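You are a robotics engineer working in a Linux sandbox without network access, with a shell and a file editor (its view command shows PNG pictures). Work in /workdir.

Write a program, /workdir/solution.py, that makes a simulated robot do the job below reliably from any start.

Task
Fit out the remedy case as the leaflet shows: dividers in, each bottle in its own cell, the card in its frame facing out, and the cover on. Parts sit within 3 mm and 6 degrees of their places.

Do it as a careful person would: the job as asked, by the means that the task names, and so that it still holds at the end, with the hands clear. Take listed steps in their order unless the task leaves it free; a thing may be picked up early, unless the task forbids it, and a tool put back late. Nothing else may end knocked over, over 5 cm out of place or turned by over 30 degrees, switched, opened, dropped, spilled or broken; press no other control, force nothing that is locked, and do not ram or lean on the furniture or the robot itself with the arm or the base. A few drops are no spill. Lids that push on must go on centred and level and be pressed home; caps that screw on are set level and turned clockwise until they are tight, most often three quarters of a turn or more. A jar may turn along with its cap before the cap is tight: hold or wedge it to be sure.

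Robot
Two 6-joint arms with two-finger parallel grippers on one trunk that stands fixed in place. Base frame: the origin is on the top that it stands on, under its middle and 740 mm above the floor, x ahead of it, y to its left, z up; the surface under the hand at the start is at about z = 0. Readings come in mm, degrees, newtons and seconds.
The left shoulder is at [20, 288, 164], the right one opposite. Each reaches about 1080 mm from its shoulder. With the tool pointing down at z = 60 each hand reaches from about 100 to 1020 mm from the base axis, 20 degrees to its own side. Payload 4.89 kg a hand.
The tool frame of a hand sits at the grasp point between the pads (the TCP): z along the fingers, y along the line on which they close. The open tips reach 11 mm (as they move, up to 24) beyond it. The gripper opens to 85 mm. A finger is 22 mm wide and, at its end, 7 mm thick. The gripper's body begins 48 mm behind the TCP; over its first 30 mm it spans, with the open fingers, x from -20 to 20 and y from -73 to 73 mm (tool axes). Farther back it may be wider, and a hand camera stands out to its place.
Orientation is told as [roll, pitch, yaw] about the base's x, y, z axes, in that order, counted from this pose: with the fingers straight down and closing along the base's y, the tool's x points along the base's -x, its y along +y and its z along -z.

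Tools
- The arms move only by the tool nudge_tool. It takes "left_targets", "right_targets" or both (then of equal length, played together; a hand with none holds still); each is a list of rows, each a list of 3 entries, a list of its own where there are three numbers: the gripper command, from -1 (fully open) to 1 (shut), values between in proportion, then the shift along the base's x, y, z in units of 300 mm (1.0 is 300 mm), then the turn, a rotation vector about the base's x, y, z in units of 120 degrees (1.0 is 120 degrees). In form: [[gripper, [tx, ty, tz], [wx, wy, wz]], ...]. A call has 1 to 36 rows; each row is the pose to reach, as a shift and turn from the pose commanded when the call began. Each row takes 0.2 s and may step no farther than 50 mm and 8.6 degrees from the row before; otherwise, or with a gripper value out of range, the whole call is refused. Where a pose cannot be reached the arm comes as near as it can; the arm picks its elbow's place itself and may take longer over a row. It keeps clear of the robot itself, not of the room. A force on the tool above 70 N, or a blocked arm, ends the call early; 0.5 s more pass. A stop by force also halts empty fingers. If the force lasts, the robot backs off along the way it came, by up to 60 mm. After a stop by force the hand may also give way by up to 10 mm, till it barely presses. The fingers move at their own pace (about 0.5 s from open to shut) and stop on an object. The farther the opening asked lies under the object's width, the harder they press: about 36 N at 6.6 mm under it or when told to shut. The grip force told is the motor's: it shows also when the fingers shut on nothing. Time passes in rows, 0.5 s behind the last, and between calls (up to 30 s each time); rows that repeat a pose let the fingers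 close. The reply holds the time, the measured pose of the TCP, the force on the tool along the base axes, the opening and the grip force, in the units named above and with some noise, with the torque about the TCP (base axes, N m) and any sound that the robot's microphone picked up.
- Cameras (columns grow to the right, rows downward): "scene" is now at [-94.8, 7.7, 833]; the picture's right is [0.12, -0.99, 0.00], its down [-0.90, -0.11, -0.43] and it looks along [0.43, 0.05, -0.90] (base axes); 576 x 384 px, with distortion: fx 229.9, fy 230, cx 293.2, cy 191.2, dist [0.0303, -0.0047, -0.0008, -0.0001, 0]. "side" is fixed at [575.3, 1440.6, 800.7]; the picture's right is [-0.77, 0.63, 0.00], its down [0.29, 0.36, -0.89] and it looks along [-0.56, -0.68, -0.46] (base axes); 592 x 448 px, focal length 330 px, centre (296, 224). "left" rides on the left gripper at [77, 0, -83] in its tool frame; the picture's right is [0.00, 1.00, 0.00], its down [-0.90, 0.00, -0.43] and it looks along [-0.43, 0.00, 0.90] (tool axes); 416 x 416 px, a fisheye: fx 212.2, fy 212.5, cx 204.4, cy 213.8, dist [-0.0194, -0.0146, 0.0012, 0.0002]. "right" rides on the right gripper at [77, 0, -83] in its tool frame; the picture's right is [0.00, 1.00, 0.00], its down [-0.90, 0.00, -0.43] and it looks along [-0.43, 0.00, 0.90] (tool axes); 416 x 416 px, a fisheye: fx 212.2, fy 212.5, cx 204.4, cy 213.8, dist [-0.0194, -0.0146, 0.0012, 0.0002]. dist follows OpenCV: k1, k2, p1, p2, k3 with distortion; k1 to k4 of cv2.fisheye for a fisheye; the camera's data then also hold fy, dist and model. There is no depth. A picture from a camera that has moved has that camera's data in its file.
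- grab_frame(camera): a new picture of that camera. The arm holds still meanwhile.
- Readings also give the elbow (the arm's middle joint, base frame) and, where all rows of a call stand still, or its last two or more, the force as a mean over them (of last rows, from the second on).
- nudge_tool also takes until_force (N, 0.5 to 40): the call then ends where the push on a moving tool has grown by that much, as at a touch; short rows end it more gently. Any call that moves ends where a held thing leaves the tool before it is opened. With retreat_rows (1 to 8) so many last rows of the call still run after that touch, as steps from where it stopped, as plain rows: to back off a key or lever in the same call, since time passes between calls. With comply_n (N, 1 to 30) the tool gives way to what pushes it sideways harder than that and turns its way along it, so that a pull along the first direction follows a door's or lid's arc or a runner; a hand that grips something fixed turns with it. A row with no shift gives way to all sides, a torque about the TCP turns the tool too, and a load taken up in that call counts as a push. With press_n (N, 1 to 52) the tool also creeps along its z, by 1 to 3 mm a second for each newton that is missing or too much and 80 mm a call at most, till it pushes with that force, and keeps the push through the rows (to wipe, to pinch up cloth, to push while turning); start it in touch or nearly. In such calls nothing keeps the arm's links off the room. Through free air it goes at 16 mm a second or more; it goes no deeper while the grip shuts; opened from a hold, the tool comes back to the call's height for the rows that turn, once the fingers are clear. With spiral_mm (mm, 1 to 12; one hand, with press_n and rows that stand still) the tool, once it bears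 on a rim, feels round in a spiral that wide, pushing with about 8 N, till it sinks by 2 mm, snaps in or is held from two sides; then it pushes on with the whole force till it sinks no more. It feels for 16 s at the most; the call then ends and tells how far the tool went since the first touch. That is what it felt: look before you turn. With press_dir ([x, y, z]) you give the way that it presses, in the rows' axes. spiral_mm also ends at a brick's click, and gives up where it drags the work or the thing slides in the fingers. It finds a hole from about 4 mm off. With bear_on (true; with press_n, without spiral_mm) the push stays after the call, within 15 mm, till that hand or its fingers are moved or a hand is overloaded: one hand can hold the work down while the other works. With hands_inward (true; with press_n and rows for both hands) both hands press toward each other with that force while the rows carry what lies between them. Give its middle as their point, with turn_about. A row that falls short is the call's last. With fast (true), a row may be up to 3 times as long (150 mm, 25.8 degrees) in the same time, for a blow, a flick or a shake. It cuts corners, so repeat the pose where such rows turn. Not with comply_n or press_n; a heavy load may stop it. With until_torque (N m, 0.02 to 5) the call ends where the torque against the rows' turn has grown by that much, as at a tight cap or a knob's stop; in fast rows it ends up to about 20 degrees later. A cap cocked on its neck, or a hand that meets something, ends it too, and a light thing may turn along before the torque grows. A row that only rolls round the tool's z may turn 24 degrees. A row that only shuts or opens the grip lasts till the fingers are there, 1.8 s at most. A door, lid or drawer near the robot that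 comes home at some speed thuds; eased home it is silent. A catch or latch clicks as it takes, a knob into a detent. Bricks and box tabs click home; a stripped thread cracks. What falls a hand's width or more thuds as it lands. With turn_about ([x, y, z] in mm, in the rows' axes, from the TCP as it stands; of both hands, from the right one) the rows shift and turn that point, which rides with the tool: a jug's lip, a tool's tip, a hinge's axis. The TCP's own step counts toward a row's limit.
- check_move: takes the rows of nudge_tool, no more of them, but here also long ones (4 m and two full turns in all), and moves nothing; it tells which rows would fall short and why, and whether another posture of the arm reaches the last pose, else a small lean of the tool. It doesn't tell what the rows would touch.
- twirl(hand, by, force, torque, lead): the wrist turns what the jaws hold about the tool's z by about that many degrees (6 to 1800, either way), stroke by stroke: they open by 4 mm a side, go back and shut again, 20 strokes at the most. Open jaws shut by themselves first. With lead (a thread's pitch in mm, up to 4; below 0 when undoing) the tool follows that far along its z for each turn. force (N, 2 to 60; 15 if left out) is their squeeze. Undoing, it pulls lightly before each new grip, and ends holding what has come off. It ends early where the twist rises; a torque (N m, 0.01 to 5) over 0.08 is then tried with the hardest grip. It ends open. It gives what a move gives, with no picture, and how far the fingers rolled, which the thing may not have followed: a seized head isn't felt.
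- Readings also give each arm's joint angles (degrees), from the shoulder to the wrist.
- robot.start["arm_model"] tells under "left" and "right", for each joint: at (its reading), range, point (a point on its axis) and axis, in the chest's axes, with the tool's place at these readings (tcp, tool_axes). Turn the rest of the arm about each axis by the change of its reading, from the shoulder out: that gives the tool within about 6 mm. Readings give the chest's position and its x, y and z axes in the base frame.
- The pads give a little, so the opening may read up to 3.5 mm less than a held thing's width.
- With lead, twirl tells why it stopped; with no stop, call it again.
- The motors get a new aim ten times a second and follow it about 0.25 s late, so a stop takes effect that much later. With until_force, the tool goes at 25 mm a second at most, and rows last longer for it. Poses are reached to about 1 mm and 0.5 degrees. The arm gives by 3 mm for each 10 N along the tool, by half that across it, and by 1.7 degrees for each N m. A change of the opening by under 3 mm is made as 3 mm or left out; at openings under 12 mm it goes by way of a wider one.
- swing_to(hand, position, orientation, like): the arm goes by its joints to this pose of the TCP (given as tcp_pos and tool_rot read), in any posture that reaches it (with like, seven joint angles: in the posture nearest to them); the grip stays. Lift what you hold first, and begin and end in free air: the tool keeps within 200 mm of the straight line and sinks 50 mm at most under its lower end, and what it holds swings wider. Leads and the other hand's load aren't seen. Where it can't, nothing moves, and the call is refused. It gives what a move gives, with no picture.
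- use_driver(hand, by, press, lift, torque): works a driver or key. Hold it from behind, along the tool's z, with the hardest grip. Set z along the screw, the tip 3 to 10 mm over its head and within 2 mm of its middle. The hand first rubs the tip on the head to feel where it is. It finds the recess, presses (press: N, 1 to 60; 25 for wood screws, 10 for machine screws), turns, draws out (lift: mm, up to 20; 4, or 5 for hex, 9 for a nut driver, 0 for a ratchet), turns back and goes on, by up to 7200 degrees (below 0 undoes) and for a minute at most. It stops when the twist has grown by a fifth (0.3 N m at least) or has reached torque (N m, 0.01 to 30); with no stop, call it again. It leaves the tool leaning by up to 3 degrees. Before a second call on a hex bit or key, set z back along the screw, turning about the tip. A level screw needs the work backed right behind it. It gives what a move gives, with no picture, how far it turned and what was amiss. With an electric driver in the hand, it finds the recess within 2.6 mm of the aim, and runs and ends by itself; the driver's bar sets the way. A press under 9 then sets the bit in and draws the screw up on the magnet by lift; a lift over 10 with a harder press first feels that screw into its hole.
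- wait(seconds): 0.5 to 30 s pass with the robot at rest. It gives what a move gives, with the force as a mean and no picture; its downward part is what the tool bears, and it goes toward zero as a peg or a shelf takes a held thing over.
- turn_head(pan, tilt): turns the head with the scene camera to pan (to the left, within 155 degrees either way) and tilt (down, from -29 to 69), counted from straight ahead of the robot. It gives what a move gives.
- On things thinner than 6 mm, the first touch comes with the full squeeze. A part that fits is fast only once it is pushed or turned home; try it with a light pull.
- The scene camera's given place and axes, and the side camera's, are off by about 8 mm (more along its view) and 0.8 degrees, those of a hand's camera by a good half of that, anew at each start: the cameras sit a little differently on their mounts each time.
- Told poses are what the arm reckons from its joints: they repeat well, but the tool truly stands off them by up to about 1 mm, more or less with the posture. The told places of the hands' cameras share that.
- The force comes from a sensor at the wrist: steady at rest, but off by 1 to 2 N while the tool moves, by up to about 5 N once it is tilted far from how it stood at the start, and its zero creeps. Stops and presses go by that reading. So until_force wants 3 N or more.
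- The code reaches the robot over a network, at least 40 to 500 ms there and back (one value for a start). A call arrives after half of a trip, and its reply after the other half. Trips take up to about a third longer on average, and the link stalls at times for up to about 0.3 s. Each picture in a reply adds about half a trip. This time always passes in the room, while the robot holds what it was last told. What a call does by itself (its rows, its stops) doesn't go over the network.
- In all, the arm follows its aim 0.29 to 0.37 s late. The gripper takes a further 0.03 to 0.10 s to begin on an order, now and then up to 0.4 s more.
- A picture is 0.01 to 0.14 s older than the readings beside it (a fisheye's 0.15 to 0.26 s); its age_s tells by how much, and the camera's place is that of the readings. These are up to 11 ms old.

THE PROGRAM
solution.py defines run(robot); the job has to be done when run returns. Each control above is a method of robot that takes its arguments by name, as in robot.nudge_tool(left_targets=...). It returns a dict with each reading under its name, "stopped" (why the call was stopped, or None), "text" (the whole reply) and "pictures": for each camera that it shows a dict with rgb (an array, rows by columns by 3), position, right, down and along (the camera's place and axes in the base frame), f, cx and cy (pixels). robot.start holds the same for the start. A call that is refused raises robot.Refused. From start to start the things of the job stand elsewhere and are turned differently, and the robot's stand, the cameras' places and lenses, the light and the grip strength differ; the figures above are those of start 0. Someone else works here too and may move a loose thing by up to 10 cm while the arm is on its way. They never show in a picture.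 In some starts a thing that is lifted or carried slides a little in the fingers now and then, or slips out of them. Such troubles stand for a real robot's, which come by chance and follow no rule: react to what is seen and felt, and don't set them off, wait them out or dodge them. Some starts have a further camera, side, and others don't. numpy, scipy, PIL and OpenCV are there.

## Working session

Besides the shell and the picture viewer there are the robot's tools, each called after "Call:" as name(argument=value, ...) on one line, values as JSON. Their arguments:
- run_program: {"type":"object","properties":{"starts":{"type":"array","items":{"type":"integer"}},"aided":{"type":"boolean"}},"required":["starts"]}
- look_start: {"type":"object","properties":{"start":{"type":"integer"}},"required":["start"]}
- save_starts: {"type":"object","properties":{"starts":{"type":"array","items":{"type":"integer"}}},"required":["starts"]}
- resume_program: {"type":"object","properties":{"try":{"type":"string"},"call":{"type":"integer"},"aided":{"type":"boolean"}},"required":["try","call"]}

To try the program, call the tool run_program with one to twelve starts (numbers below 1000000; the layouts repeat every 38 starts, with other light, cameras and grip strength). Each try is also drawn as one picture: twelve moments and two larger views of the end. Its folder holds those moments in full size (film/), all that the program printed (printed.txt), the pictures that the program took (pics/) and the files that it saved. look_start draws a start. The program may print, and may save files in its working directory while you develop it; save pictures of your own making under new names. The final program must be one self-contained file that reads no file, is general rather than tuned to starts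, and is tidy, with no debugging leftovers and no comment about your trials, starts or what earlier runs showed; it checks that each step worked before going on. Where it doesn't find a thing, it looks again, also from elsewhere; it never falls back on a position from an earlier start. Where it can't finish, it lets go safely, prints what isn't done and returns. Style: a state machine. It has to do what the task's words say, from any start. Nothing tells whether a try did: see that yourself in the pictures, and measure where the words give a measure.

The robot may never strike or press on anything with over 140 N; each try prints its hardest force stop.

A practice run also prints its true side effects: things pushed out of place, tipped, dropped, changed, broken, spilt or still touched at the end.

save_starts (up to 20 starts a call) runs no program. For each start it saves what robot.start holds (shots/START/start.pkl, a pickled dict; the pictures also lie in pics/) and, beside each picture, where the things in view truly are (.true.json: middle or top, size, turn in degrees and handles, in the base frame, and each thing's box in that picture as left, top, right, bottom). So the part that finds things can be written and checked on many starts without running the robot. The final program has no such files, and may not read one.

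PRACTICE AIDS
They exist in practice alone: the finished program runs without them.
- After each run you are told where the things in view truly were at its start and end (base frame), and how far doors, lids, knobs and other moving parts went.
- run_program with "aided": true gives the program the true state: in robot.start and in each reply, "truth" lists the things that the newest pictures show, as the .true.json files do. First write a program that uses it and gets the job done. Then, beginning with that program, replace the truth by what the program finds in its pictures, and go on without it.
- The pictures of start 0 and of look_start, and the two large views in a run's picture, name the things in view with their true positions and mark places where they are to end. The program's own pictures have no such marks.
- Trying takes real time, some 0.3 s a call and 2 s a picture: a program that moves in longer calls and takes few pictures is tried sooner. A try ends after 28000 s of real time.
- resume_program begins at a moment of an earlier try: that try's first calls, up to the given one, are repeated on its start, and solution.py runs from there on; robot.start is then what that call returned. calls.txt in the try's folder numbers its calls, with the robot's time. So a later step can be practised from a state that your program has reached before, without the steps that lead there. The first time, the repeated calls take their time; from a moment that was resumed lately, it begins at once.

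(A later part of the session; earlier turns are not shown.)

```bash
cd /workdir; cat src/e_arm.py src/f_scene.py
```

```text
# ---------------------------------------------------------------- the arms

WRIST_OFFSET, LEAST_REACH, MOST_REACH, MOST_TWIST = 134.0, 226.0, 860.0, 166.0
ROW_SHIFT, ROW_TURN, CALL_ROWS = 45.0, 8.0, 36
SWING_X = 490.0
# The shoulder swings round the arm's base low enough to catch a bottle; x points from the base to it.
SHOULDER_BODY = Solid([(108, 166, -48, 48, 80, 95), (96, 171, -58, 58, 95, 230), (96, 186, -42, 42, 95, 230)])
SHOULDER_MIDDLE = (140, 0, 164)
# A carried part gives the base and the shoulder a wider berth.
BASE_SPACE, SHOULDER_SPACE = Lathe([(104, 85, 160), (104, 160, 240)]), Solid([(0, 220, -80, 80, 80, 400)])
# The links between the hand and the forearm; they dip when the hand slants. y points to the forearm.
WRIST_BODY = Solid([(-165, 42, -42, 42, -42, 42), (-142, -58, -42, 195, -42, 42)])


def subdivide(poses, shift, turn=ROW_TURN):
    """The poses after the first, with more in between so that no step is longer than given."""
    steps = []
    for start, end in zip(poses, poses[1:]):
        count = int(np.ceil(max(gap_between(start, end) / shift, norm(turn_between(start, end)) / turn, 0.1)))
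        steps += [blend(start, end, (index + 1) / count) for index in range(count)]
    return steps


def thinned(poses, count=12):
    """No more than so many of the poses, with the last among them."""
    return poses[::-1][::len(poses) // count + 1][::-1]


class Arm:
    def __init__(self, robot, name):
        self.robot, self.name, self.side = robot, name, 1 if name == "left" else -1
        shoulder = robot.start["arm_model"][name]["point"][0]
        self.base = (robot.start["chest position"] + np.array(shoulder) @ robot.start["chest axes"])[:2]
        self.read(robot.start)
        self.aim = self.pose          # the pose that it was last told to take
        self.opening = FULLY_OPEN     # the opening that it was last told to take
        self.meets_other_arm = False  # whether that ruled out the move that was last checked
        self.mount, self.camera_offsets, self.table_colour = np.eye(4), [], None

    def read(self, reply):
        roll, pitch, yaw = reply[f"{self.name}_tool_rot"]
        self.pose = frame(*reply[f"{self.name}_tcp_pos"], yaw, pitch, roll)
        self.force = np.array(reply.get(f"{self.name}_mean force", reply[f"{self.name}_contact_force"]))
        self.torque = np.array(reply[f"{self.name}_wrist_torque"])
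        self.width = reply[f"{self.name}_grip_width"]

    def posture(self, pose):
        """The wrist's distance from the arm's base, the arm's heading and the last joint's twist."""
        wrist = apply(pose, [0, 0, WRIST_HEIGHT])[:2] - self.base
        radius = norm(wrist)
        heading = np.degrees(np.arctan2(wrist[1], wrist[0]) + self.side * np.arcsin(min(WRIST_OFFSET / radius, 1)))
        return radius, heading, wrap(yaw_of(pose) - heading)

    def reaches(self, pose, slack=0):
        radius, _, twist = self.posture(pose)
        return LEAST_REACH - slack < radius < MOST_REACH + slack and abs(twist) < MOST_TWIST + slack - tilt_of(pose) / 3

    def shoulder(self, pose):
        return frame(*self.base, 0, self.posture(pose)[1] - self.side * 90)

    def wrist(self, pose):
        across = apply(frame(yaw=self.posture(pose)[1]), [0, 1, 0])
        outward = unit(np.cross(across, pose[:3, 2]))
        wrist = frame(*apply(pose, [0, 0, WRIST_HEIGHT]))
        wrist[:3, :3] = np.c_[outward, self.side * across, self.side * np.cross(outward, across)]
        return wrist

    def parked(self, heading):
        """A pose with the hand high up and the arm swung outward by the heading."""
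        return frame(*self.base, 600, self.side * heading) @ frame(390, -self.side * WRIST_OFFSET)

    def arc(self, start, end, bulge):
        """A way round the arm's base that keeps the last joint in its range.

        It bulges along x, but keeps away from the wall behind the table.
        """
        def coordinates(pose):
            x, y = pose[:2, 3] - self.base
            roll, pitch, _ = Rotation.from_matrix(pose[:3, :3]).as_euler("xyz", degrees=True)
            return np.array([np.hypot(x, y), np.arctan2(y, x), pose[2, 3], sum(self.posture(pose)[1:]), pitch, roll])

        first, last = coordinates(start), coordinates(end)
        count = int(max(gap_between(start, end) / 40, abs(last[3] - first[3]) / 7.5)) + 1
        poses, most_x = [], max(start[0, 3], end[0, 3], SWING_X)
        for share in np.arange(1, count) / count:
            radius, bearing, *rest = first + share * (last - first)
            x, y = self.base + radius * np.array([np.cos(bearing), np.sin(bearing)])
            poses.append(frame(min(x + bulge * np.sin(np.pi * share), most_x), y, *rest))
        return poses + [end]

    def turns_to(self, poses):
        """The turns from the aim to these poses, counting on beyond a half turn."""
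        turns = [np.zeros(3)]
        for pose in poses:
            turn = turn_between(self.aim, pose)
            turns.append(min(turn, turn - 360 * unit(turn), key=lambda option: norm(option - turns[-1])))
        return np.array(turns[1:])

    def targets(self, poses):
        grip = 1 - 2 * self.opening / FULLY_OPEN
        return {f"{self.name}_targets": [[grip, ((pose[:3, 3] - self.aim[:3, 3]) / 300).tolist(), (turn / 120).tolist()]
                                         for pose, turn in zip(poses, self.turns_to(poses))]}

    def can_follow(self, poses):
        """Asks the robot whether it can take these poses in turn without meeting itself."""
        try:
            reply = self.robot.check_move(**self.targets(poses))
        except self.robot.Refused:
            return False
        self.meets_other_arm = "other arm" in reply["text"]
        return f"{self.name} hand would fall short" not in reply

    def follow(self, poses, step=ROW_SHIFT, settle=1, **options):
        """Leads the hand through the poses. False if it was stopped or fell short."""
        rows = subdivide([self.aim, *poses], step) + [poses[-1]] * settle
        while rows:
            too_long = norm(np.diff(self.turns_to(rows[:CALL_ROWS]), axis=0), axis=1) > ROW_TURN + 0.5
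            count = np.argmax(np.r_[too_long, True]) + 1
            batch, rows = rows[:count], rows[count:]
            reply = self.robot.nudge_tool(**self.targets(batch), **options)
            self.read(reply)
            miss = max(gap_between(self.pose, batch[-1]), 2 * norm(turn_between(self.pose, batch[-1])))
            if reply["stopped"] or miss > 5:
                self.aim = self.pose
                return False
            self.aim = batch[-1]
        if not options:
            self.aim = blend(self.aim, self.pose, 0.3 if miss < 1.2 else 1.0)
        return True

    def set_opening(self, opening):
        self.opening = float(np.clip(opening, 0, FULLY_OPEN))
        self.read(self.robot.nudge_tool(**self.targets([self.aim] * 3)))

    def snap(self):
        """A picture, with the camera's pose as told and the fingers that stand in it."""
        reply = self.robot.grab_frame(camera=self.name)
        picture = reply["pictures"][self.name]
        camera = frame(*picture["position"])
        camera[:3, :3] = Rotation.from_matrix(np.array([picture[axis] for axis in ("right", "down", "along")]).T).as_matrix()
        self.camera_offsets.append(camera[:3, 3] - apply(self.pose, CAMERA_PLACE))
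        return picture, shifted(camera, -np.mean(self.camera_offsets, 0)), [(finger_screen(self.width), self.pose)]

    def view(self, shot):
        picture, camera, screens = shot
        return View(picture, camera @ self.mount, screens, self.table_colour)

    def look(self):
        return self.view(self.snap())


# ---------------------------------------------------------------- what stands where

ROBOT_BODY = [(Lathe([(48, 0, 110)]), frame()), (Solid([(-100, 76, -24, 24, 100, 120)]), frame()),
              (Lathe([(26, 0, 760)]), frame(-5, 0, 100, pitch=-7)),
              (Lathe([(80, 0, 240)]), frame(60, 420)), (Lathe([(80, 0, 240)]), frame(60, -420))]


def level(pose, z):
    return frame(*pose[:2, 3], z, yaw_of(pose))


def covers(pose, place, half_x, half_y):
    """Whether a place lies over the rectangle round a pose."""
    return pose is not None and (abs(apply(inv(pose), place)[:2]) < (half_x, half_y)).all()


def aligned(pose, reference):
    """The pose, or the same after a half turn, whichever is turned more like the reference."""
    return pose if abs(wrap(yaw_of(pose) - yaw_of(reference))) < 90 else pose @ frame(yaw=180)


class Scene:
    """The poses of all things as last seen; None for those whose place isn't known."""

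    def __init__(self):
        self.parts = make_parts()
        self.bottles = [part for part in self.parts if part.is_bottle]
        self.card, self.cover = self.parts[-2:]
        self.case = self.rack = self.leaflet = None

    def placed_parts(self, but=None):
        return [(part.body, part.pose) for part in self.parts if part is not but and part.pose is not None]

    def obstacles(self, but=None):
        things = [(CASE_BODY, self.case), (RACK_BODY, self.rack), (LEAFLET_BODY, self.leaflet)]
        return ROBOT_BODY + [(body, pose) for body, pose in things if pose is not None] + self.placed_parts(but)

    def screened(self, view, hidden):
        """The view, knowing of the things that may stand in front of the hidden parts."""
        things = [(part.body, part.pose) for part in self.parts if part.pose is not None and part not in hidden]
        if self.case is not None and all(part.is_bottle for part in hidden) and hidden:
            things.append((CASE_BLOCK, self.case))
        near = [(body, pose) for body, pose in things + ROBOT_BODY[:3] if norm(pose[:2, 3] - view.origin[:2]) < 330]
        return view.behind(near + [(LEAFLET_BODY, self.leaflet)])

    def is_free(self, place):
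        """Whether a loose part could stand there on the table."""
        at_leaflet = self.leaflet is not None and covers(frame(*self.leaflet[:3, 3]) @ frame(200), place, 205, LEAFLET_WIDTH / 2)
        return (on_work_area(place) and norm(place[:2]) > 55 and not at_leaflet
                and not covers(self.case, place, 104, 82))

    def move_case(self, pose):
        if self.case is not None:
            for part in self.parts:
                if part.fitted:
                    part.pose = pose @ inv(self.case) @ part.pose
        self.case = pose

    def fit_case(self, views, guesses=None, **options):
        """Fits the case to the pictures; without guesses it is looked for all over them."""
        dividers = [part for part in self.parts if part.fitted and part.kind == "divider"]
        model = Solid(case_boxes() + [box for part in dividers for box in moved_boxes(part.boxes, part.home)])
        views = [self.screened(view, dividers) for view in views]
        if guesses is None:
            guesses = [guess if self.case is None else aligned(guess, self.case) for guess in guess_case(views)]
        return best_fit(views, [model], guesses, **options)

    def see_case(self, views):
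        """Measures the case, and looks for it if it isn't where it was."""
        fits = [] if self.case is None else [self.fit_case(views, [self.case], searches=(5, 2, 2))]
        if not fits or fits[0].quality < 0.6:
            fits += [self.fit_case(views, [fit.pose]) for fit in fits] + [self.fit_case(views)]
        fit = max(fits, key=lambda fit: fit.merit)
        if fit.merit > 0.42:
            self.move_case(fit.pose)
        return fit.merit > 0.42

    def see_rack(self, views):
        """Measures the rack by the parts that stand in it, and looks for it if it has been moved."""
        racked = [part for part in self.parts if part.in_rack is not None]
        model = Solid(RACK_BOXES + [box for part in racked for box in moved_boxes(part.boxes, part.in_rack)])
        views = [self.screened(view, racked) for view in views]
        known = [] if self.rack is None else [self.rack]
        fit = best_fit(views, [model], known)
        if fit.quality < 0.55:
            bars = [(part.body.low.min(), part.body.high[:, 0].max(), *[part.in_rack[1, 3]] * 2) for part in racked]
            guesses = [guess for guess in guess_by_bars(views, bars, RACK_Z + DIVIDER_HEIGHT, 6) if self.is_free(guess[:3, 3])]
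            if known:
                guesses = [guess for guess in guesses if gap_between(guess, self.rack) < 160
                           and abs(wrap(yaw_of(guess) - yaw_of(self.rack))) < 60]
            fit = best_fit(views, [model], known + guesses)
        if fit.quality > 0.35:
            self.rack = fit.pose
            for part in racked:
                part.pose = self.rack @ part.in_rack
        return fit.quality > 0.35

    def see_cover(self, views):
        cover = self.cover
        views = [self.screened(view, [cover]) for view in views]
        fits = [find_cover(views, cover, 0, self.is_free)]
        if cover.origin is not None:
            fits.append(find_cover(views, cover, LINER_Z - 3, lambda place: covers(self.case, place, 80, 60)))
        fit = max(fits, key=lambda fit: fit.merit)
        cover.pose = None if fit.quality < 0.3 else fit.pose if cover.pose is None else aligned(fit.pose, cover.pose)
        return cover.pose is not None

    def is_vacant(self, place, part=None):
        """Whether a bottle could stand there, with all other things where they are known to be."""
        others = [other.pose[:2, 3] for other in self.bottles if other.pose is not None and other is not part]
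        return (self.is_free(place) and not covers(self.cover.pose, place, 100, 78)
                and all(norm(place[:2] - other) > 28 for other in others))

    def doubt(self, part):
        """Forgets where a bottle on the table is, so that it is looked for afresh."""
        if part.is_bottle and self.is_free(part.pose[:3, 3]):
            part.pose = None

    def see_bottles(self, views, may_lie=False):
        """Looks for the bottles whose places aren't known."""
        views = [self.screened(view, []) for view in views]
        for colour in COLOURS:
            missing = [part for part in self.bottles if part.colour == colour and part.pose is None]
            if missing:
                found = spot_bottles(views, colour, [part.kind for part in missing], self.is_vacant, may_lie=may_lie)
                for part in missing:
                    part.pose = found.get(part.kind)

    def follow_bottles(self, view, centre):
        """Keeps up with the loose bottles round a pose, should one of them have been moved."""
        for part in self.bottles:
            if part.fitted or part.pose is None or gap_between(part.pose, centre) > 160:
                continue
            if match_bottle(self.screened(view, [part]), part.body, part.pose, 4)[0] < 0.3:
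                def allowed(place):
                    return norm(place[:2] - part.pose[:2, 3]) < 130 and self.is_vacant(place, part)

                found = spot_bottles([view], part.colour, [part.kind], allowed, 7, is_lying(part.pose))
                part.pose = found.get(part.kind, part.pose)

    def see_bottle(self, view, part):
        """Measures a bottle from close by, making sure of its kind."""
        view = self.screened(view, [part])
        matches = {kind: slide_bottle(view, Lathe(profile, part.colour), part.pose) for kind, profile in PROFILES.items()}
        kind = max(matches, key=lambda name: matches[name][0])
        agreement, pose = matches[kind]
        if kind != part.kind or agreement < 0.3:
            part.pose = None
        if agreement >= 0.3:
            owner = next(other for other in self.bottles if other.kind == kind and other.colour == part.colour)
            if not owner.fitted:
                freedom = (0, 3, 3, 3, 0, 0) if is_lying(pose) else (5, 5, 0, 0, 0, 0)
                owner.pose = fit_model([view], owner.looks, pose, freedom, (3, 2)).pose
        return part.pose is not None

    def see_part(self, views, part):
        """Measures a part before it is taken; the first view is from right above it."""
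        self.follow_bottles(views[0], part.pose)
        if part.is_bottle:
            return self.see_bottle(views[0], part)
        if part is self.cover:
            return self.see_cover(views)
        if part.in_rack is not None and not self.see_rack(views):
            return False
        guesses, freedom = [part.pose], (3, 3, 0, 0, 0, 1.5)
        if part.may_lean:
            guesses = [part.pose @ frame(along, roll=lean) for along in (0, -10, 10) for lean in (0, -25, 25)]
            freedom = (3, 2, 2, 8, 0, 1.5)
        fit = best_fit([self.screened(view, [part]) for view in views], part.looks, guesses, freedom)
        part.pose = level(fit.pose, part.pose[2, 3])
        return fit.quality > 0.4

    def offset_in_case(self, views, part):
        """How far a bottle or divider is from its place in the case; infinity if it isn't seen there."""
        views = [self.screened(view, [part]) for view in views]
        pose = home = self.case @ part.home
        if part.is_bottle:
            agreement, pose = max((slide_bottle(view, part.body, home, (5, 2)) for view in views), key=lambda match: match[0])
        fit = fit_model(views, part.looks, pose, (3, 3, 0, 0, 0, 0), (3, 2))
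        if (agreement if part.is_bottle else fit.quality) < 0.4:
            part.pose = None
            return np.inf
        part.pose = fit.pose
        return gap_between(home, fit.pose)
```

```bash
cd /workdir; sed -n 1,340p src/g_job.py
```

```text
# ---------------------------------------------------------------- the job

TRAVEL_Z = 130.0                # hand and load stay above this on their way
SAG = 40.0                      # how far a part may have slid down and still hang in the fingers
# Where the hand waits beside a part's place so that the camera sees past the part.
LOOKOUTS = {"divider": [(14, 0), (0, 0)], "cover": [(120, 0), (120, 50), (120, -50), (90, 0), (160, 0)]}
FINGER_GAP = {"divider": 17, "card": 14, "cover": 24}
BOTTLE_FINGER_GAP, LEAN_FINGER_GAP = 16, 17
# How far a part may sit off in the fingers, along and about its own axes.
HOLD_FREEDOM = {"divider": (4, 0.3, 0, 0, 0, 0.3), "card": (0.4, 0.3, 0, 0, 0, 0.3), "cover": (3, 3, 0, 0, 0, 2)}
BOTTLE_HOLD_FREEDOM = (4, 0.3, 0, 0, 0, 0)
PITCHES = (0, 10, 17, 24, 31, 38, 45, -10, -20, -30)
# A lying bottle is taken at a slant (yaw, pitch), so that the hand slants the other way to stand it up.
# Where there is no room for that, it is taken from above and laid down elsewhere first.
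LYING_GRIPS = ((0, -45), (0, -55), (180, 55), (0, -35), (0, -90), (180, 90), (0, -70))
LEAST_ROOM, AMPLE_ROOM, STAND_ROOM = 2.5, 10.0, 35.0
SHOULDER_ROOM = 230.0           # how far the hand at work stays from the middle of the idle shoulder
RACK_HOLD, RACK_OPENING, RACK_SHIFT = frame(0, 50, 28), 76, 40.0
MOST_TRIES = 12
MOST_OFFSET = 2.1               # a bottle that is farther from the middle of its cell is set again


class Step(Enum):
    SURVEY = auto()
    CHOOSE = auto()
    APPROACH = auto()
    SEARCH = auto()
    MAKE_ROOM = auto()
    GRASP = auto()
    CARRY = auto()
    INSERT = auto()
    RELEASE = auto()
    CHECK = auto()
    INSPECT = auto()
    SET_ASIDE = auto()
    RECOVER = auto()
    FINISH = auto()
    DONE = auto()


def hold_on(part, yaw, pitch):
    """The pose of a hand that holds a part, in the part's frame."""
    hold = frame(yaw=yaw, pitch=pitch) @ frame(z=tip_depth(part.width) - 7)
    return raised(hold, part.tips_z + 7 * np.cos(np.radians(pitch)) + 11 * abs(np.sin(np.radians(pitch))))


def opening_for(part):
    return round(part.width + FINGER_GAP.get(part.kind, BOTTLE_FINGER_GAP))


def opening_to_take(part):
    return opening_for(part) + LEAN_FINGER_GAP * part.may_lean


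def at_least(pose, z):
    return raised(pose, max(z - pose[2, 3], 0))


def lookouts(part, hand):
    return [shifted(hand, apply(frame(yaw=yaw_of(hand)), [*aside, 0])) for aside in LOOKOUTS.get(part.kind, [(0, 0)])]


def by_rows(stages):
    """The values for each row of a move; each stage gives its number of rows and the values at its end."""
    table = np.array(stages, float)
    marks = np.cumsum(table[:, 0])
    return np.array([np.interp(np.arange(marks[-1] + 1), marks, column) for column in table.T[1:]]).T


class Job:
    def __init__(self, robot):
        self.arms = [Arm(robot, "left"), Arm(robot, "right")]
        self.scene = Scene()
        self.arm = self.arms[0]     # the arm at work
        self.part = None            # the part that is being fitted
        self.hold = None            # the hand's pose in that part's frame
        self.goal = None            # where that part goes, in the case's frame
        self.is_direct = True       # whether it goes there without being stood somewhere else first
        self.holding = self.is_mapped = self.is_inspected = False
        self.surveys = 0

    def run(self):
        step = Step.SURVEY
        while step is not Step.DONE:
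            step = getattr(self, step.name.lower())()

    # ------------------------------------------------------------ moving about

    def other(self, arm):
        return self.arms[arm is self.arms[0]]

    def room(self, arm, pose, opening, but=None):
        """How far a hand at a pose, with its wrist, is from all things but one."""
        obstacles = self.scene.obstacles(but)
        room = clearance(WRIST_BODY, arm.wrist(pose), obstacles, AMPLE_ROOM) if tilt_of(pose) > 25 else AMPLE_ROOM
        return min(room, clearance(hand_body(round(opening)), pose, obstacles, AMPLE_ROOM))

    def is_passable(self, arm, pose, hold=None):
        """Whether an arm clears all things at a pose; with a hold, it has the part in its fingers."""
        part = None if hold is None else self.part
        shoulder = arm.shoulder(pose)
        if part:
            shoulders = [shoulder] + [self.other(arm).shoulder(self.other(arm).aim)] * self.holding
            obstacles = (self.scene.obstacles(part) + [(SHOULDER_SPACE, each) for each in shoulders]
                         + [(BASE_SPACE, frame(*each.base)) for each in self.arms])
            if clearance(part.body, pose @ inv(hold), obstacles, AMPLE_ROOM) < LEAST_ROOM:
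                return False
        return (arm.posture(pose)[0] > LEAST_REACH - 4
                and self.room(arm, pose, part.width if part else arm.width, part) >= LEAST_ROOM
                and clearance(SHOULDER_BODY, shoulder, self.scene.placed_parts(part), AMPLE_ROOM) > 0)

    def ways(self, arm, start, end, hold=None, bulges=(0, 60, -60, 130)):
        for bulge in bulges:
            way = arm.arc(start, end, bulge)
            if all(self.is_passable(arm, pose, hold) for pose in way):
                yield way
            if len(way) == 1:
                break

    def lead(self, arm, goal, beyond=()):
        """Leads a hand over everything to a pose, if it can go on from there to the poses beyond."""
        hold = self.hold if self.holding and arm is self.arm else None
        height = TRAVEL_Z + (24 if hold is None else hold[2, 3])
        is_near = gap_between(arm.aim, goal) < 12 and norm(turn_between(arm.aim, goal)) < 8
        start, end = (arm.aim, goal) if is_near else (at_least(arm.aim, height), at_least(goal, height))
        for way in self.ways(arm, start, end, hold):
            keys = [start, *thinned(way, 16), goal]
            if arm.can_follow([*keys, *beyond]):
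                return arm.follow([start, *way, goal])
            meets_other_arm = arm.meets_other_arm
            if beyond and arm.can_follow(keys):
                arm.meets_other_arm = meets_other_arm
                break
        return False

    def park(self, arm, places=(), enough=np.inf):
        """Lifts an arm out of the way, with its shoulder turned far enough from the places. True if it moved."""
        def distance(pose):
            middle = apply(arm.shoulder(pose), SHOULDER_MIDDLE)
            return min([enough] + [norm((middle - place)[:2]) for place in places])

        headings = [max(arm.side * arm.posture(arm.aim)[1], 0)] + [0, 45, 94, 130, 165] * self.is_mapped
        for pose in sorted(map(arm.parked, headings), key=distance, reverse=True):
            if gap_between(arm.aim, pose) < 15:
                return False
            if self.lead(arm, pose):
                return True
        return False

    def travel(self, arm, goal, beyond=()):
        """Leads a hand to a pose with the other arm out of its way."""
        poses = [goal, *beyond] + [arm.aim] * self.holding
        places = [apply(pose, [0, 0, z]) for pose in poses for z in (0, WRIST_HEIGHT)]
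        if self.holding:
            self.part.pose = arm.aim @ inv(self.hold)
        self.park(self.other(arm), places, SHOULDER_ROOM)
        self.arm, arm.meets_other_arm = arm, False
        return self.lead(arm, goal, beyond) or (
            (arm.meets_other_arm or self.holding) and self.park(self.other(arm), places) and self.lead(arm, goal, beyond))

    def snaps_from(self, arm, poses):
        return (arm.snap() for pose in poses if arm.reaches(pose) and self.travel(arm, pose))

    # ------------------------------------------------------------ getting to know the table

    def overview(self, arm, attempt):
        """Pictures of an arm's half of the table; each attempt takes them from other places."""
        near, far = (330, 110) if arm.side > 0 else (-280, -80)
        shift = (-50, 0, 50)[attempt % 3]
        return self.snaps_from(arm, [frame(330, near + shift, 330, pitch=10), frame(470, near + shift, 300),
                                     frame(470, far + shift, 300), frame(330, far + shift, 330, pitch=10)])

    def calibrate(self, arm):
        """Learns how a camera sits on its hand from three sides of the case."""
        centre = self.scene.case[:2, 3]
        heading = arm.posture(frame(*centre))[1]
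        poses = [frame(*centre, z, heading + turn) @ frame(60)
                 for turn, z in ((-100, 155), (0, 230), (100, 155), (50, 170), (-50, 170))]
        shots = list(itertools.islice(self.snaps_from(arm, poses), 3))
        if len(shots) < 2:
            return False
        views = [arm.view(shot) for shot in shots]
        fit = fit_model(views, [Solid(case_boxes())], self.scene.case, ON_TABLE, (10, 6, 3, 2, 2), (5, 5, 5, 1, 1, 1))
        if fit.quality < 0.8:
            self.scene.case = self.scene.fit_case(views).pose
            return False
        arm.mount = arm.mount @ fit.mount
        sides = [fit.pose, fit.pose @ frame(yaw=180)]
        self.scene.case = self.scene.fit_case([arm.view(shot) for shot in shots], sides, searches=(2,)).pose
        return True

    def survey(self):
        scene, shots = self.scene, []
        self.surveys += 1
        for arm in self.arms:
            own = list(self.overview(arm, self.surveys))
            arm.table_colour = np.median([picture["rgb"][40:220, 90:326] for picture, *_ in own], (0, 1, 2))
            shots += [(arm, shot) for shot in own]
        views = [arm.view(shot) for arm, shot in shots]
        scene.leaflet = find_leaflet(views)
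        scene.case = scene.fit_case(views).pose
        if not all(any(self.calibrate(arm) for _ in range(3)) for arm in self.arms[::-1]):
            return Step.SURVEY if self.surveys < 3 else Step.FINISH
        views = [arm.view(shot) for arm, shot in shots]
        scene.see_cover(views)
        scene.see_rack(views)
        scene.see_bottles(views)
        self.is_mapped = True
        return Step.CHOOSE

    def search(self):
        """Looks over the whole table again."""
        scene = self.scene
        views = [arm.view(shot) for arm in self.arms for shot in self.overview(arm, self.part.tries + 1)]
        scene.see_case(views)
        if self.part.is_bottle:
            scene.see_bottles(views, may_lie=True)
            self.part.delays += self.part.pose is None and self.part.tries > 2
        elif self.part is scene.cover:
            scene.see_cover(views)
        elif self.part.in_rack is not None:
            scene.see_rack(views)
        return Step.CHOOSE

    # ------------------------------------------------------------ taking a part

    def choose(self):
        """Takes the parts in their order; a bottle that is hemmed in or hidden waits until the others are gone."""
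        waiting = [part for part in self.scene.parts if not part.fitted]
        if not waiting:
            return Step.FINISH
        bottles = itertools.takewhile(lambda part: part.is_bottle, waiting)
        self.part = min(bottles, key=lambda part: part.delays, default=waiting[0])
        if self.part is self.scene.card and not self.is_inspected:
            return Step.INSPECT
        self.part.tries += 1
        if self.part.tries > MOST_TRIES:
            return Step.FINISH
        return Step.SEARCH if self.part.pose is None else Step.APPROACH

    def last_pose(self, goal, hold):
        """The hand's pose as it lets the part go; the card has to sink the last bit by itself."""
        hand = self.scene.case @ goal @ hold
        return raised(hand, max(LINER_Z + 3 - tips_z(hand), 0)) if self.part is self.scene.card else hand

    def goals(self, arm, hold):
        """The part's possible poses in the case's frame, the best for this arm and hold first."""
        part, rated = self.part, []
        for yaw in part.home_yaws:
            goal = part.home @ frame(yaw=yaw)
            hand = self.last_pose(goal, hold)
            if arm.reaches(hand, slack=3 * self.holding):
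                room = self.room(arm, hand, opening_for(part) - 4, part)
                if room >= (0.3 if self.holding else 1.8):
                    rated.append((norm(turn_between(arm.aim, hand)) / 200 + abs(arm.posture(hand)[2]) / 100 - room, goal))
        return [goal for _, goal in sorted(rated, key=lambda entry: entry[0])]

    def stands(self, arm, hold):
        """Poses on free and handy spots of the table at which the arm can stand a bottle, or else lay it."""
        part, obstacles = self.part, self.scene.obstacles(self.part)
        rest, holds = frame(), [hold]
        if tilt_of(hold) > 60:
            rest = frame(z=part.body.radii[0], pitch=90) @ frame(z=-45)
            holds.append(hold_on(part, *LYING_GRIPS[0]))

        def is_clear(pose):
            return clearance(part.body, pose, obstacles, STAND_ROOM) >= STAND_ROOM

        def is_handy(hand):
            return arm.reaches(hand) and self.room(arm, hand, opening_for(part), part) >= AMPLE_ROOM

        places = grid_points(range(200, 440, 40), range(-280, 300, 40), (0,))
        for place in sorted(places, key=lambda place: norm(place - (340, arm.side * 200, 0))):
            if is_clear(frame(*place)):
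                poses = sorted((frame(*place, yaw) @ rest for yaw in ANY_YAW),
                               key=lambda pose: abs(arm.posture(pose @ hold)[2]))
                yield from itertools.islice((pose for pose in poses[:12:2]
                                             if is_clear(pose) and all(is_handy(pose @ each) for each in holds)), 1)

    def endings(self, arm, hold):
        """The best two poses at which the hand can let the part go."""
        if self.is_direct:
            return [self.last_pose(goal, hold) for goal in self.goals(arm, hold)[:2]]
        return [pose @ hold for pose in itertools.islice(self.stands(arm, hold), 2)]

    def grips(self, arm):
        """The holds by which an arm can take the part and bring it on, the best first.

        Each comes with its cost and the hand's poses on the way.
        """
        part, queue = self.part, []
        options = LYING_GRIPS if is_lying(part.pose) else itertools.product(part.grip_yaws, (0,) if part is self.scene.cover else PITCHES)
        for index, (yaw, pitch) in enumerate(options):
            hold = hold_on(part, yaw, pitch)
            radius, _, twist = arm.posture(part.pose @ hold)
            if arm.reaches(part.pose @ hold):
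                slant = index if is_lying(part.pose) else max(pitch / 8, -pitch / 4)
                cost = abs(twist) / 60 + slant + 3 * (arm is not self.arm) + max(radius - 700, 0) / 30
                heapq.heappush(queue, (cost, index, False, hold))
        while queue:
            cost, index, has_room, hold = heapq.heappop(queue)
            hand = part.pose @ hold
            start = at_least(hand, TRAVEL_Z + hold[2, 3])
            if not has_room:
                room = self.room(arm, hand, opening_to_take(part), part)
                if room >= LEAST_ROOM:
                    cost += AMPLE_ROOM - room + 15 * (not self.is_passable(arm, start, hold))
                    heapq.heappush(queue, (cost, index, True, hold))
                continue
            for last in self.endings(arm, hold):
                end = at_least(last, TRAVEL_Z + hold[2, 3])
                can_look = any(self.is_passable(arm, pose, hold) for pose in lookouts(part, end))
                if way := can_look and next(self.ways(arm, start, end, hold, (60, 0, 130)), None):
                    yield cost, hold, [hand, start, *thinned(way), last]
                    if part.is_bottle:
                        break

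    def reach_part(self, is_direct):
        """Brings a hand over the part. The arms take turns at trying a number of holds."""
        self.is_direct = is_direct
        options = {arm: self.grips(arm) for arm in self.arms}
        for count in (1, 6, 12, 25, 25):
            batches = [(list(itertools.islice(options[arm], count)), arm) for arm in self.arms]
            for batch, arm in sorted((entry for entry in batches if entry[0]), key=lambda entry: entry[0][0][0]):
                for _, self.hold, poses in batch:
                    if self.travel(arm, at_least(poses[0], TRAVEL_Z + 30), poses):
                        return True
        return False

    def approach(self):
        part, expected = self.part, self.part.pose
        if not (not is_lying(expected) and self.reach_part(True) or part.is_bottle and self.reach_part(False)):
            part.delays += 1
            if part.delays > 1:
                self.scene.doubt(part)
            return Step.MAKE_ROOM if part is self.scene.card and part.in_rack is not None and part.delays == 2 else Step.SEARCH
        arm, hold = self.arm, self.hold
        arm.set_opening(opening_to_take(part))
        views = [arm.look()]
        if part is self.scene.card or part.may_lean:
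```

```bash
cd /workdir; sed -n 340,670p src/g_job.py
```

```text
        if part is self.scene.card or part.may_lean:
            views += map(arm.view, self.snaps_from(arm, [arm.aim @ frame(y=side * 55) for side in (1, -1)]))
        if not self.scene.see_part(views, part):
            return Step.SEARCH
        if gap_between(expected, part.pose) > 10 or is_lying(expected) != is_lying(part.pose):
            return Step.CHOOSE
        if part.is_bottle and not is_lying(part.pose):
            part.pose, self.hold = frame(*part.pose[:3, 3], yaw_of(expected @ hold)), frame(yaw=-yaw_of(hold)) @ hold
        return Step.GRASP if self.room(arm, part.pose @ self.hold, arm.opening, part) >= LEAST_ROOM - 1 else Step.CHOOSE

    def make_room(self):
        """Slides the rack a little way out from an arm's base, where no hand can get at the card."""
        scene = self.scene
        outward = unit(min((scene.card.pose[:2, 3] - arm.base for arm in self.arms), key=norm))
        others = [thing for thing in scene.obstacles(scene.card) if thing[0] is not RACK_BODY]
        for turn, arm, yaw in itertools.product((0, 35, -35), self.arms, (90, -90)):
            racks = [scene.rack, shifted(scene.rack, apply(frame(yaw=turn), [*outward * RACK_SHIFT, 0]))]
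            start, end = hands = [rack @ RACK_HOLD @ frame(yaw=yaw) for rack in racks]
            rooms = [clearance(RACK_BODY, racks[1], others)] + [clearance(hand_body(RACK_OPENING), hand, others) for hand in hands]
            if min(rooms) >= LEAST_ROOM and arm.reaches(start) and self.travel(arm, at_least(start, TRAVEL_Z + 30), hands):
                arm.set_opening(RACK_OPENING)
                if arm.follow([raised(start, 25)]) and arm.follow([start], 5, until_force=6):
                    arm.set_opening(0)
                    if abs(arm.width - RAILS_WIDTH) < 4:
                        arm.follow([end], 5, until_force=15)
                    arm.set_opening(RACK_OPENING)
                self.rise()
                break
        return Step.SEARCH

    def rise(self):
        self.arm.follow([at_least(self.arm.aim, TRAVEL_Z + 30)])

    def is_held(self):
        return self.arm.width > min(self.part.width / 3, 3)

    def is_gripped(self):
        """Whether the fingers are as far apart as the part is wide where they should hold it."""
        return abs(self.arm.width - self.part.width + 0.5) < (1.0 if self.part.width < 6 else 4)

    def grasp(self):
        arm, part = self.arm, self.part
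        hand = part.pose @ self.hold
        above = raised(hand, apply(part.pose, part.body.edges[0])[:, 2].max() + 8 - tips_z(hand))
        if arm.follow([raised(hand, arm.aim[2, 3] - hand[2, 3]), above], 25, 0) and arm.follow([hand], 5, until_force=6):
            arm.set_opening(0)
            if self.is_gripped():
                self.holding, part.origin = True, part.pose
                self.hold = inv(part.pose) @ shifted(hand, [0, 0, arm.pose[2, 3] - hand[2, 3]])
                self.see_hold(arm.look(), may_have_slid=False)
                return Step.CARRY if self.is_direct else Step.SET_ASIDE
            arm.set_opening(opening_to_take(part))
        self.rise()
        if part.tries > 1:
            self.scene.doubt(part)
        return Step.CHOOSE

    def lift(self, extra=0):
        self.arm.follow([at_least(self.arm.aim, TRAVEL_Z + self.hold[2, 3] + extra)], step=15)

    # ------------------------------------------------------------ putting it in

    def see_hold(self, view, may_have_slid=True):
        """Measures how the part sits in the fingers, given how deep it sits."""
        part, hand = self.part, self.arm.pose
        freedom = HOLD_FREEDOM.get(part.kind, BOTTLE_HOLD_FREEDOM)
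        fit = max((fit_model([view], part.looks, hand @ inv(self.hold), freedom, searches)
                   for searches in [(3, 2)] + [(18, 9, 4, 2)] * may_have_slid), key=lambda fit: fit.quality)
        if fit.quality > 0.3:
            self.hold = inv(fit.pose) @ hand
        part.pose = hand @ inv(self.hold)
        return fit.quality > 0.3

    def hand_at(self, z, along=0.0, across=0.0, **turns):
        """The hand's pose that has the part over its place, with the middle of its foot at height z."""
        return self.scene.case @ self.goal @ frame(along, across, z - self.goal[2, 3], **turns) @ self.hold

    def foot_z(self):
        return (self.arm.pose @ inv(self.hold))[2, 3]

    def hover(self):
        """Brings the part over its place in the case."""
        for self.goal in self.goals(self.arm, self.hold):
            hand = self.hand_at(TRAVEL_Z)
            for lookout in lookouts(self.part, hand):
                if self.is_gripped() and self.travel(self.arm, lookout, [hand, self.last_pose(self.goal, self.hold)]):
                    return self.is_gripped()
        return False

    def carry(self):
        arm, scene = self.arm, self.scene
        self.lift()
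        for _ in range(4):
            case = scene.case
            if not self.hover():
                break
            self.part.pose = arm.pose @ inv(self.hold)
            if not scene.see_case([arm.look()]):
                break
            if gap_between(case, scene.case) < 4:
                return Step.INSERT
        return Step.SET_ASIDE if self.is_held() else Step.RECOVER

    def insert(self):
        part = self.part
        seated = getattr(self, "seat_bottle" if part.is_bottle else "seat_" + part.kind)()
        if not self.is_held():
            return Step.RECOVER
        if seated:
            return Step.RELEASE
        part.tries += 1
        return Step.CARRY if part.kind in ("divider", "card") and part.tries <= MOST_TRIES else Step.SET_ASIDE

    def set_down(self, place, force):
        """Lowers the part from above to a pose until it meets something; gives how high above it that was."""
        hand = place @ self.hold
        self.arm.follow([raised(hand, self.arm.aim[2, 3] - hand[2, 3])])
        heights = np.r_[np.arange(self.arm.aim[2, 3] - hand[2, 3], 6, -5), np.arange(6, -6, -1.2)]
        self.arm.follow([raised(hand, height) for height in heights], until_force=force)
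        return self.arm.pose[2, 3] - hand[2, 3]

    def seat_bottle(self):
        return -4.5 < self.set_down(self.scene.case @ self.goal, 3.5) < 22

    def gauge_hold(self, rim_z):
        """Learns from the part's resting on a rim how far it has slid down in the fingers."""
        z = self.foot_z()
        if abs(z - rim_z) > 10 or not self.is_held():
            return False
        self.hold = inv(level(self.arm.pose @ inv(self.hold), min(rim_z, z + 1))) @ self.arm.pose
        return True

    def rest_on_rim(self, rim_z, offsets, force):
        """Sets a flat part down on the case's rim beside its place, to learn how deep it sits in the fingers.

        A firm push also sets it level. Then the part and the case are measured again.
        """
        arm = self.arm
        for across in sorted(offsets, key=abs):
            above = self.hand_at(LINER_Z + 14, across=across)
            if self.is_passable(arm, above, self.hold) and arm.can_follow([above, raised(above, -20)]):
                break
        else:
            return False
        arm.follow([raised(above, 25), above])
        arm.follow([self.hand_at(rim_z - 12, across=across)], 1.5, until_force=force)
        if not self.gauge_hold(rim_z):
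            return False
        arm.follow([self.hand_at(LINER_Z + 5, across=across), self.hand_at(LINER_Z + 5)], 20, 2)
        view = arm.look()
        return self.see_hold(view) and self.scene.see_case([view])

    def feel_for(self, top_z, depth, shifts, force):
        """Tries the part at shifts (along, across) from its place until it goes below the rim at top_z."""
        for shift in shifts:
            self.arm.follow([at_least(self.arm.aim, self.hand_at(top_z + 3)[2, 3]), self.hand_at(top_z + 3, *shift)])
            self.arm.follow([self.hand_at(top_z - depth - 2, *shift)], 1, until_force=force)
            if self.foot_z() < top_z - depth or not self.is_held():
                self.hold = frame(*shift) @ self.hold
                return True
        return False

    def seat_card(self):
        shifts = sorted(grid_points(np.arange(-5, 6) * 1.2, np.arange(-3, 4) * 0.55, (0,))[:, :2].tolist(),
                        key=lambda shift: np.hypot(shift[0] / 2.5, shift[1]))
        if not (self.rest_on_rim(WALL_Z, [-71 - FRAME_Y], 3) and self.feel_for(FRAME_TOP_Z, 3, shifts[:25 * self.part.tries], 3)):
            return False
        last = self.last_pose(self.goal, self.hold)
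        self.arm.follow([last], 1.5, until_force=7)
        return self.arm.pose[2, 3] < last[2, 3] + 3

    def sway_down(self, stages, side, sway, force):
        """Eases a flat part down between its guides, swaying across so that it drops into them.

        Each stage gives its rows, the heights of the part's two ends and its shift toward the first end,
        which lies on the given side.
        """
        length = np.ptp(self.part.body.edges[0][:, 0])
        poses = [self.hand_at((first + second) / 2, side * along, sway * np.sin(row * np.pi / 4),
                              pitch=side * np.degrees((second - first) / length))
                 for row, (first, second, along) in enumerate(by_rows(stages))]
        self.arm.follow(poses[:1])
        return self.arm.follow(poses[1:], settle=2, until_force=force)

    def seat_divider(self):
        """Dips one end below the wall's top and pushes it against the wall, so that the other end clears."""
        rims = apply(inv(self.goal), [(87.8, 65.8, 0), (-87.8, -65.8, 0)])[:, 1]
        if not self.rest_on_rim(LINER_Z, rims, 14):
            return False
        free = self.arm.force[2]
        side, stroke = 1 if self.part.tries % 2 else -1, 1 if self.part.tries < 3 else 2
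        stages = [(0, 50, 55, -1.5), (12, 46, 51, -1.5), (12, 42, 45.5, -1.5), (12, 36.5, 43, -1.5),
                  (4, 36, 43, 1.8), (16, 35, 35, 2.6)]
        if not self.sway_down(np.multiply(stages, (1, 1, 1, stroke)), side, 1.5, 8) or self.arm.force[2] - free > 1.4:
            return False
        self.scene.move_case(self.scene.case @ self.goal @ frame(side * (2.6 * stroke - 0.5)) @ inv(self.goal))
        for _ in range(3):
            z = self.foot_z()
            self.sway_down([(0, z + 1, z + 1, 0), (24, FLOOR_Z - 6, FLOOR_Z - 6, 0)], side, 0.6, 14)
            if self.foot_z() < FLOOR_Z + 2:
                return True
        return False

    def seat_cover(self):
        """Hooks one corner of the cover over the liner, draws it tight and lets the other corners down."""
        arm = self.arm
        arm.follow([self.hand_at(TRAVEL_Z - 5)])
        arm.follow([self.hand_at(LINER_Z + 14)], 5, until_force=5)
        arm.follow([self.hand_at(LINER_Z + 12, yaw=2.5), self.hand_at(LINER_Z - 12, yaw=2.5)], 1.5, until_force=18)
        if not self.gauge_hold(LINER_Z):
            return False
        self.see_hold(arm.look())
        for side in (1, -1, 1, -1):
            stages = [(0, 57, 6, 2.5, 0), (8, 49, 6, 2.5, 0), (8, 49, 6, -2, 0.8), (24, 42.5, 0, -2, 1.2), (4, 42, 0, -1, 0)]
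            poses = [self.hand_at(z, side * shift, side * shift, yaw=sway * np.sin(row * np.pi / 4),
                                  pitch=side * np.degrees(dip / 180), roll=-side * np.degrees(dip / 136))
                     for row, (z, dip, shift, sway) in enumerate(by_rows(stages))]
            arm.follow([at_least(arm.aim, poses[0][2, 3]), poses[0]])
            arm.follow(poses[1:], until_force=15)
            arm.follow([raised(arm.aim, WALL_Z - 9 - self.foot_z())], 1, until_force=20)
            if self.foot_z() < WALL_Z + 1.5 or not self.is_held():
                return True
        return False

    def let_go(self):
        arm, part = self.arm, self.part
        arm.set_opening(opening_for(part) - 4)
        self.holding = False
        arm.follow([raised(arm.aim, 8), raised(arm.aim, 24), at_least(raised(arm.aim, 34), TRAVEL_Z + 30)])

    def release(self):
        part = self.part
        part.pose, part.in_rack = self.scene.case @ self.goal, None
        self.is_inspected &= not part.is_bottle
        self.let_go()
        return Step.CHECK

    def set_aside(self):
        """Stands the part where it was taken from, or a bottle on a free spot; failing that, where it is."""
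        arm, part = self.arm, self.part
        self.lift(SAG)
        places = itertools.chain([part.origin] * self.is_direct, self.stands(arm, self.hold) if part.is_bottle else [])
        for place in itertools.islice(places, 12):
            hand = place @ self.hold
            if not self.is_held() or self.travel(arm, at_least(hand, arm.aim[2, 3]), [hand]):
                break
        else:
            place = raised(arm.pose @ inv(self.hold), part.origin[2, 3] - self.foot_z())
        if not self.is_held():
            return Step.RECOVER
        self.set_down(place, 4)
        part.pose = place
        self.let_go()
        return Step.SEARCH if self.is_direct else Step.CHOOSE

    def recover(self):
        """The part has slipped out of the fingers."""
        self.holding, self.part.pose = False, None
        self.arm.set_opening(opening_for(self.part))
        self.rise()
        return Step.CHOOSE

    # ------------------------------------------------------------ checking

    def press_top(self, z, force):
        """Comes down on the part with shut fingers, no lower than z; gives the height that the tips reached."""
        arm = self.arm
        start = arm.aim
        arm.set_opening(0)
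        arm.follow([raised(start, min(z + 18 - tips_z(start), 0))])
        arm.follow([raised(start, z - tips_z(start))], 1.5, until_force=force)
        reached = tips_z(arm.pose)
        arm.follow([raised(start, 10)])
        return reached

    def is_card_home(self):
        card, top = self.part, FRAME_FLOOR_Z + CARD_HEIGHT
        if self.press_top(top + 1.8, 5) > top + 3:
            return False
        poses = [level(card.pose, TRAVEL_Z + 30) @ frame(0, -out, 0, 90 + turn)
                 for out in (30, 70, 0) for turn in (0, 40, -40, 80, -80)]
        band = apply(card.home, grid_points(range(-20, 21, 4), (-1,), (35, 37, 39)))
        for arm in sorted(self.arms, key=lambda arm: arm is not self.arm):
            for view in map(arm.view, self.snaps_from(arm, poses)):
                self.scene.see_case([view])
                greenness, share = view.mean_over("is green", apply(self.scene.case, band))
                if share > 0.5:
                    card.pose = self.scene.case @ card.home @ frame(yaw=0 if greenness > 0.15 else 180)
                    return greenness > 0.15
        return True

    def is_cover_home(self):
        top = WALL_Z + KNOB_TOP
        return abs(self.press_top(top - 8, 25) - top) < 2

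    def check(self):
        part, scene = self.part, self.scene
        if part is scene.cover:
            part.fitted = self.is_cover_home()
        elif part is scene.card:
            part.fitted = self.is_card_home()
        else:
            view = self.arm.look()
            part.fitted = scene.see_case([view]) and scene.offset_in_case([view], part) < 4
        return Step.CHOOSE

    def inspect(self):
        """Measures all bottles from two sides, and takes up again those that are off."""
        arm, scene = self.arm, self.scene
        heading = arm.posture(scene.case)[1]
        poses = [frame(*scene.case[:2, 3], 190, heading + turn) @ frame(60) for turn in (90, -90, 0, 140, -140)]
        views = [arm.view(shot) for shot in itertools.islice(self.snaps_from(arm, poses), 2)]
        if views and scene.see_case(views):
            for part in scene.bottles:
                part.fitted = scene.offset_in_case(views, part) < (MOST_OFFSET if part.tries < 3 else 3)
        self.is_inspected = True
        return Step.CHOOSE

    def finish(self):
        for arm in self.arms:
            self.park(arm)
        missing = [part.name for part in self.scene.parts if not part.fitted]
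        print("Not done: " + ", ".join(missing) if missing else "The case is fitted out.")
        return Step.DONE


def run(robot):
    Job(robot).run()
```

```bash
cd /workdir; cat dev/build.py dev/lib.py dev/ed.py; ls dev; ls runs | tail -30
```

```text
"""build.py clean | dev [stop=NAME] [resume=RUN:CALL] [code=...]"""
import glob,sys,pickle
src=''.join(open(f).read() for f in sorted(glob.glob('/workdir/src/[a-y]_*.py')))
if sys.argv[1]!='clean':
    opts=''
    for a in sys.argv[2:]:
        k,v=a.split('=',1)
        if k=='stop': opts+=f'STOP_AFTER = {v!r}\n'
        if k=='code': opts+=open(v).read()+'\n'
        if k=='resume':
            run,call=v.split(':'); rec,states=pickle.load(open(f'/workdir/runs/{run}/rec.pkl','rb'))
            st=[s for s in states if s[0]==int(call)][-1]; print('resume at',st[:2])
            opts+=f'RESUME = {st!r}\nRESUME_START = { {k:v for k,v in rec[0][2].items() if k in ("arm_model","chest position","chest axes")}!r}\n'
    src+=open('/workdir/dev/tail.py').read().replace('#OPTIONS',opts)
open('/workdir/solution.py','w').write(src)
compile(src,'solution.py','exec')
import glob,pickle,sys,time,json,os
import numpy as np
np.set_printoptions(precision=2,suppress=True,linewidth=200)
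_src=''.join(open(f).read() for f in sorted(glob.glob('/workdir/src/[a-y]_*.py')))
open('/tmp/whole.py','w').write(_src); sys.path.insert(0,'/tmp')
from whole import *
from PIL import Image
def load(f): return pickle.load(open(f,'rb'))
def save(im,f): Image.fromarray(np.ascontiguousarray(np.clip(im,0,255).astype(np.uint8))).save(f)
def tile(ims,cols):
    ims=[i if i.ndim==3 else np.dstack([i]*3) for i in ims]
    h=max(i.shape[0] for i in ims); w=max(i.shape[1] for i in ims)
    M=np.zeros((h*((len(ims)+cols-1)//cols),w*cols,3),np.uint8)
    for j,i in enumerate(ims): M[(j//cols)*h:(j//cols)*h+i.shape[0],(j%cols)*w:(j%cols)*w+i.shape[1]]=np.clip(i,0,255)
    return M
def campose(d):
    c=np.eye(4); u,_,vt=np.linalg.svd(np.array([d['right'],d['down'],d['along']],float).T); c[:3,:3]=u@vt; c[:3,3]=d['position']; return c
def dataview(s,n,mount=None):
    m=load(f'/workdir/runs/008_start{s}/meta.pkl'); d=load(f'/workdir/runs/008_start{s}/{n}.pkl')
    h,(p,R),o=m['reads'][n]; tool=np.eye(4); tool[:3,:3]=R@np.diag([-1.,1,-1]); tool[:3,3]=p
    bias=np.mean([np.array(load(f'/workdir/runs/008_start{s}/{k}.pkl')['position'])-r[1][0]-r[1][1]@[77,0,-82.6] for k,r in m['reads'].items() if r[0]==h],0)
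    c=shifted(campose(d),-bias)
    return View(d,c if mount is None else c@mount,[(finger_screen(o),tool)],np.mean([np.median(load(f'/workdir/runs/008_start{s}/{n[0]}_s{i}.pkl')['rgb'][40:220,90:326].reshape(-1,3),0) for i in (0,1)],0))
def truth(s): return load(f'/workdir/runs/008_start{s}/meta.pkl')['truth']
def truecase(s):
    t=truth(s)[0]; return frame(*t['centre'][:2],0,t['yaw'])@frame(0,4)
def xyy(T): return np.array([T[0,3],T[1,3],yaw_of(T)])
def six(T): return np.r_[T[:3,3],Rotation.from_matrix(T[:3,:3]).as_rotvec(degrees=True)]
def overlay(v,solid,pose,k=4,size=None,pad=14):
    pts,found,n,st=match_edges(v,solid,pose,2)
    im=cv2.resize(v.rgb,None,fx=k,fy=k,interpolation=cv2.INTER_CUBIC); im=np.clip(im*(200/np.percentile(im,99)),0,255).astype(np.uint8)
    px=v.project(apply(pose,pts))
    for p,q,s in zip(px,found,st):
        ok=s>0.03 and norm(p-q)<1
        cv2.circle(im,tuple(np.round((p+0.5)*k-0.5).astype(int)),1,(0,255,255) if ok else (255,0,255),-1)
    c=v.project(pose[None,:3,3]) if not len(px) else px
    a=np.maximum((c.min(0)-pad)*k,0).astype(int); b=((c.max(0)+pad)*k).astype(int)
    return np.rot90(im[a[1]:b[1],a[0]:b[0]],2)
STARTS=[1,3,5,14,16,20,22,23,24,35]
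import whole
class Run:
    """a recorded dev run"""
    def __init__(s,name):
        s.dir=f'/workdir/runs/{name}'; s.rec,s.states=load(s.dir+'/rec.pkl')
    def state(s,n): return pickle.loads([x for x in s.states if x[0]<n][-1][2])
    def after(s,n): return pickle.loads([x for x in s.states if x[0]>=n][0][2])
    def rgb(s,n): return cv2.imread(s.dir+'/p%04d.png'%n)[...,::-1]
    def job(s,n,after=False):
        """the job as at the state in which call n was made, with the arms' readings of then"""
        class R: start=s.rec[0][2]; Refused=Exception
        job=Job(R()); st=s.after(n) if after else s.state(n)
        for p,d in zip(job.scene.parts,st['parts']): vars(p).update({k:v for k,v in d.items() if k in ('pose','fitted','tries','in_rack','origin')})
        vars(job.scene).update(st['scene'])
        for a,d in zip(job.arms,st['arms']): vars(a).update(d)
        job.arm=job.arms[st['arm']]; job.part=job.scene.parts[st['part']] if st['part'] is not None else None
        vars(job).update(st['job'])
        last=[r for r in s.rec[:n+1] if r[2] and 'left_tcp_pos' in r[2]][-1][2]
        for a in job.arms: a.read(last); a.aim=a.pose
        return job
    def view(s,n,job=None):
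        job=job or s.job(n); cam=s.rec[n][1]['camera']; arm=job.arms[cam=='right']
        if arm.table_colour is None:
            st=s.after(n)['arms'][cam=='right']; arm.table_colour,arm.mount,arm.camera_offsets=st['table_colour'],st['mount'],st['camera_offsets']
        pic=dict(s.rec[n][2]['pictures'][cam],rgb=s.rgb(n))
        class R:
            def grab_frame(self,camera): return {'pictures':{cam:pic}}
        arm.robot=R(); return arm.look()
    def truth(s,n): return [r for r in s.rec[:n+1] if r[2] and 'truth' in r[2]][-1][2]['truth']
def big(rgb,k=2): return np.rot90(cv2.resize(np.ascontiguousarray(rgb),None,fx=k,fy=k,interpolation=cv2.INTER_CUBIC),2)
def joined(first,second,n):
    """a resumed run with the calls of the run that it came from"""
    a,b=Run(first),Run(second); b.rec=a.rec[:n+1]+b.rec[1:]; return b
class Ed:
    def __init__(s,name): s.p='/workdir/src/'+name; s.s=open(s.p).read()
    def sub(s,old,new):
        assert s.s.count(old)==1,(s.s.count(old),old); s.s=s.s.replace(old,new); return s
    def between(s,a,b,new):
        assert s.s.count(a)==1,(s.s.count(a),a); i=s.s.index(a); j=s.s.index(b,i) if b else len(s.s); s.s=s.s[:i]+new+s.s[j:]; return s
    def save(s): open(s.p,'w').write(s.s)
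base.py
build.py
corr0L.npy
drop.py
drop2.py
drop3.py
drop4.py
drop5.py
e1.py
e2.py
e3.py
e4.py
e5.py
ed.py
errs.py
events.py
exp1.py
geo.py
lib.py
log.py
mounts.pkl
probe1.py
probe2.py
rel.py
show.py
sumry.py
surveys.pkl
t1.py
t10.py
t11.py
t12.py
t13.py
t14.py
t15.py
t16.py
t17.py
t18.py
t19.py
t2.py
t20.py
t21.py
t22.py
t23.py
t24.py
t25.py
t26.py
t27.py
t28.py
t29.py
t3.py
t30.py
t31.py
t32.py
t33.py
t34.py
t35.py
t36.py
t37.py
t38.py
t39.py
t4.py
t40.py
t41.py
t42.py
t43.py
t44.py
t45.py
t46.py
t47.py
t48.py
t49.py
t5.py
t50.py
t51.py
t52.py
t53.py
t54.py
t55.py
t56.py
t57.py
t6.py
t7.py
t8.py
t9.py
tail.py
026_start16
026_start2
026_start20
026_start21
026_start23
026_start24
026_start30
026_start36
027_start23
028_start23
029_start1
029_start14
029_start16
029_start2
029_start20
029_start23
029_start24
029_start3
030_start42
030_start44
030_start45
030_start47
030_start48
030_start49
030_start50
030_start51
030_start53
030_start55
030_start58
030_start61
```

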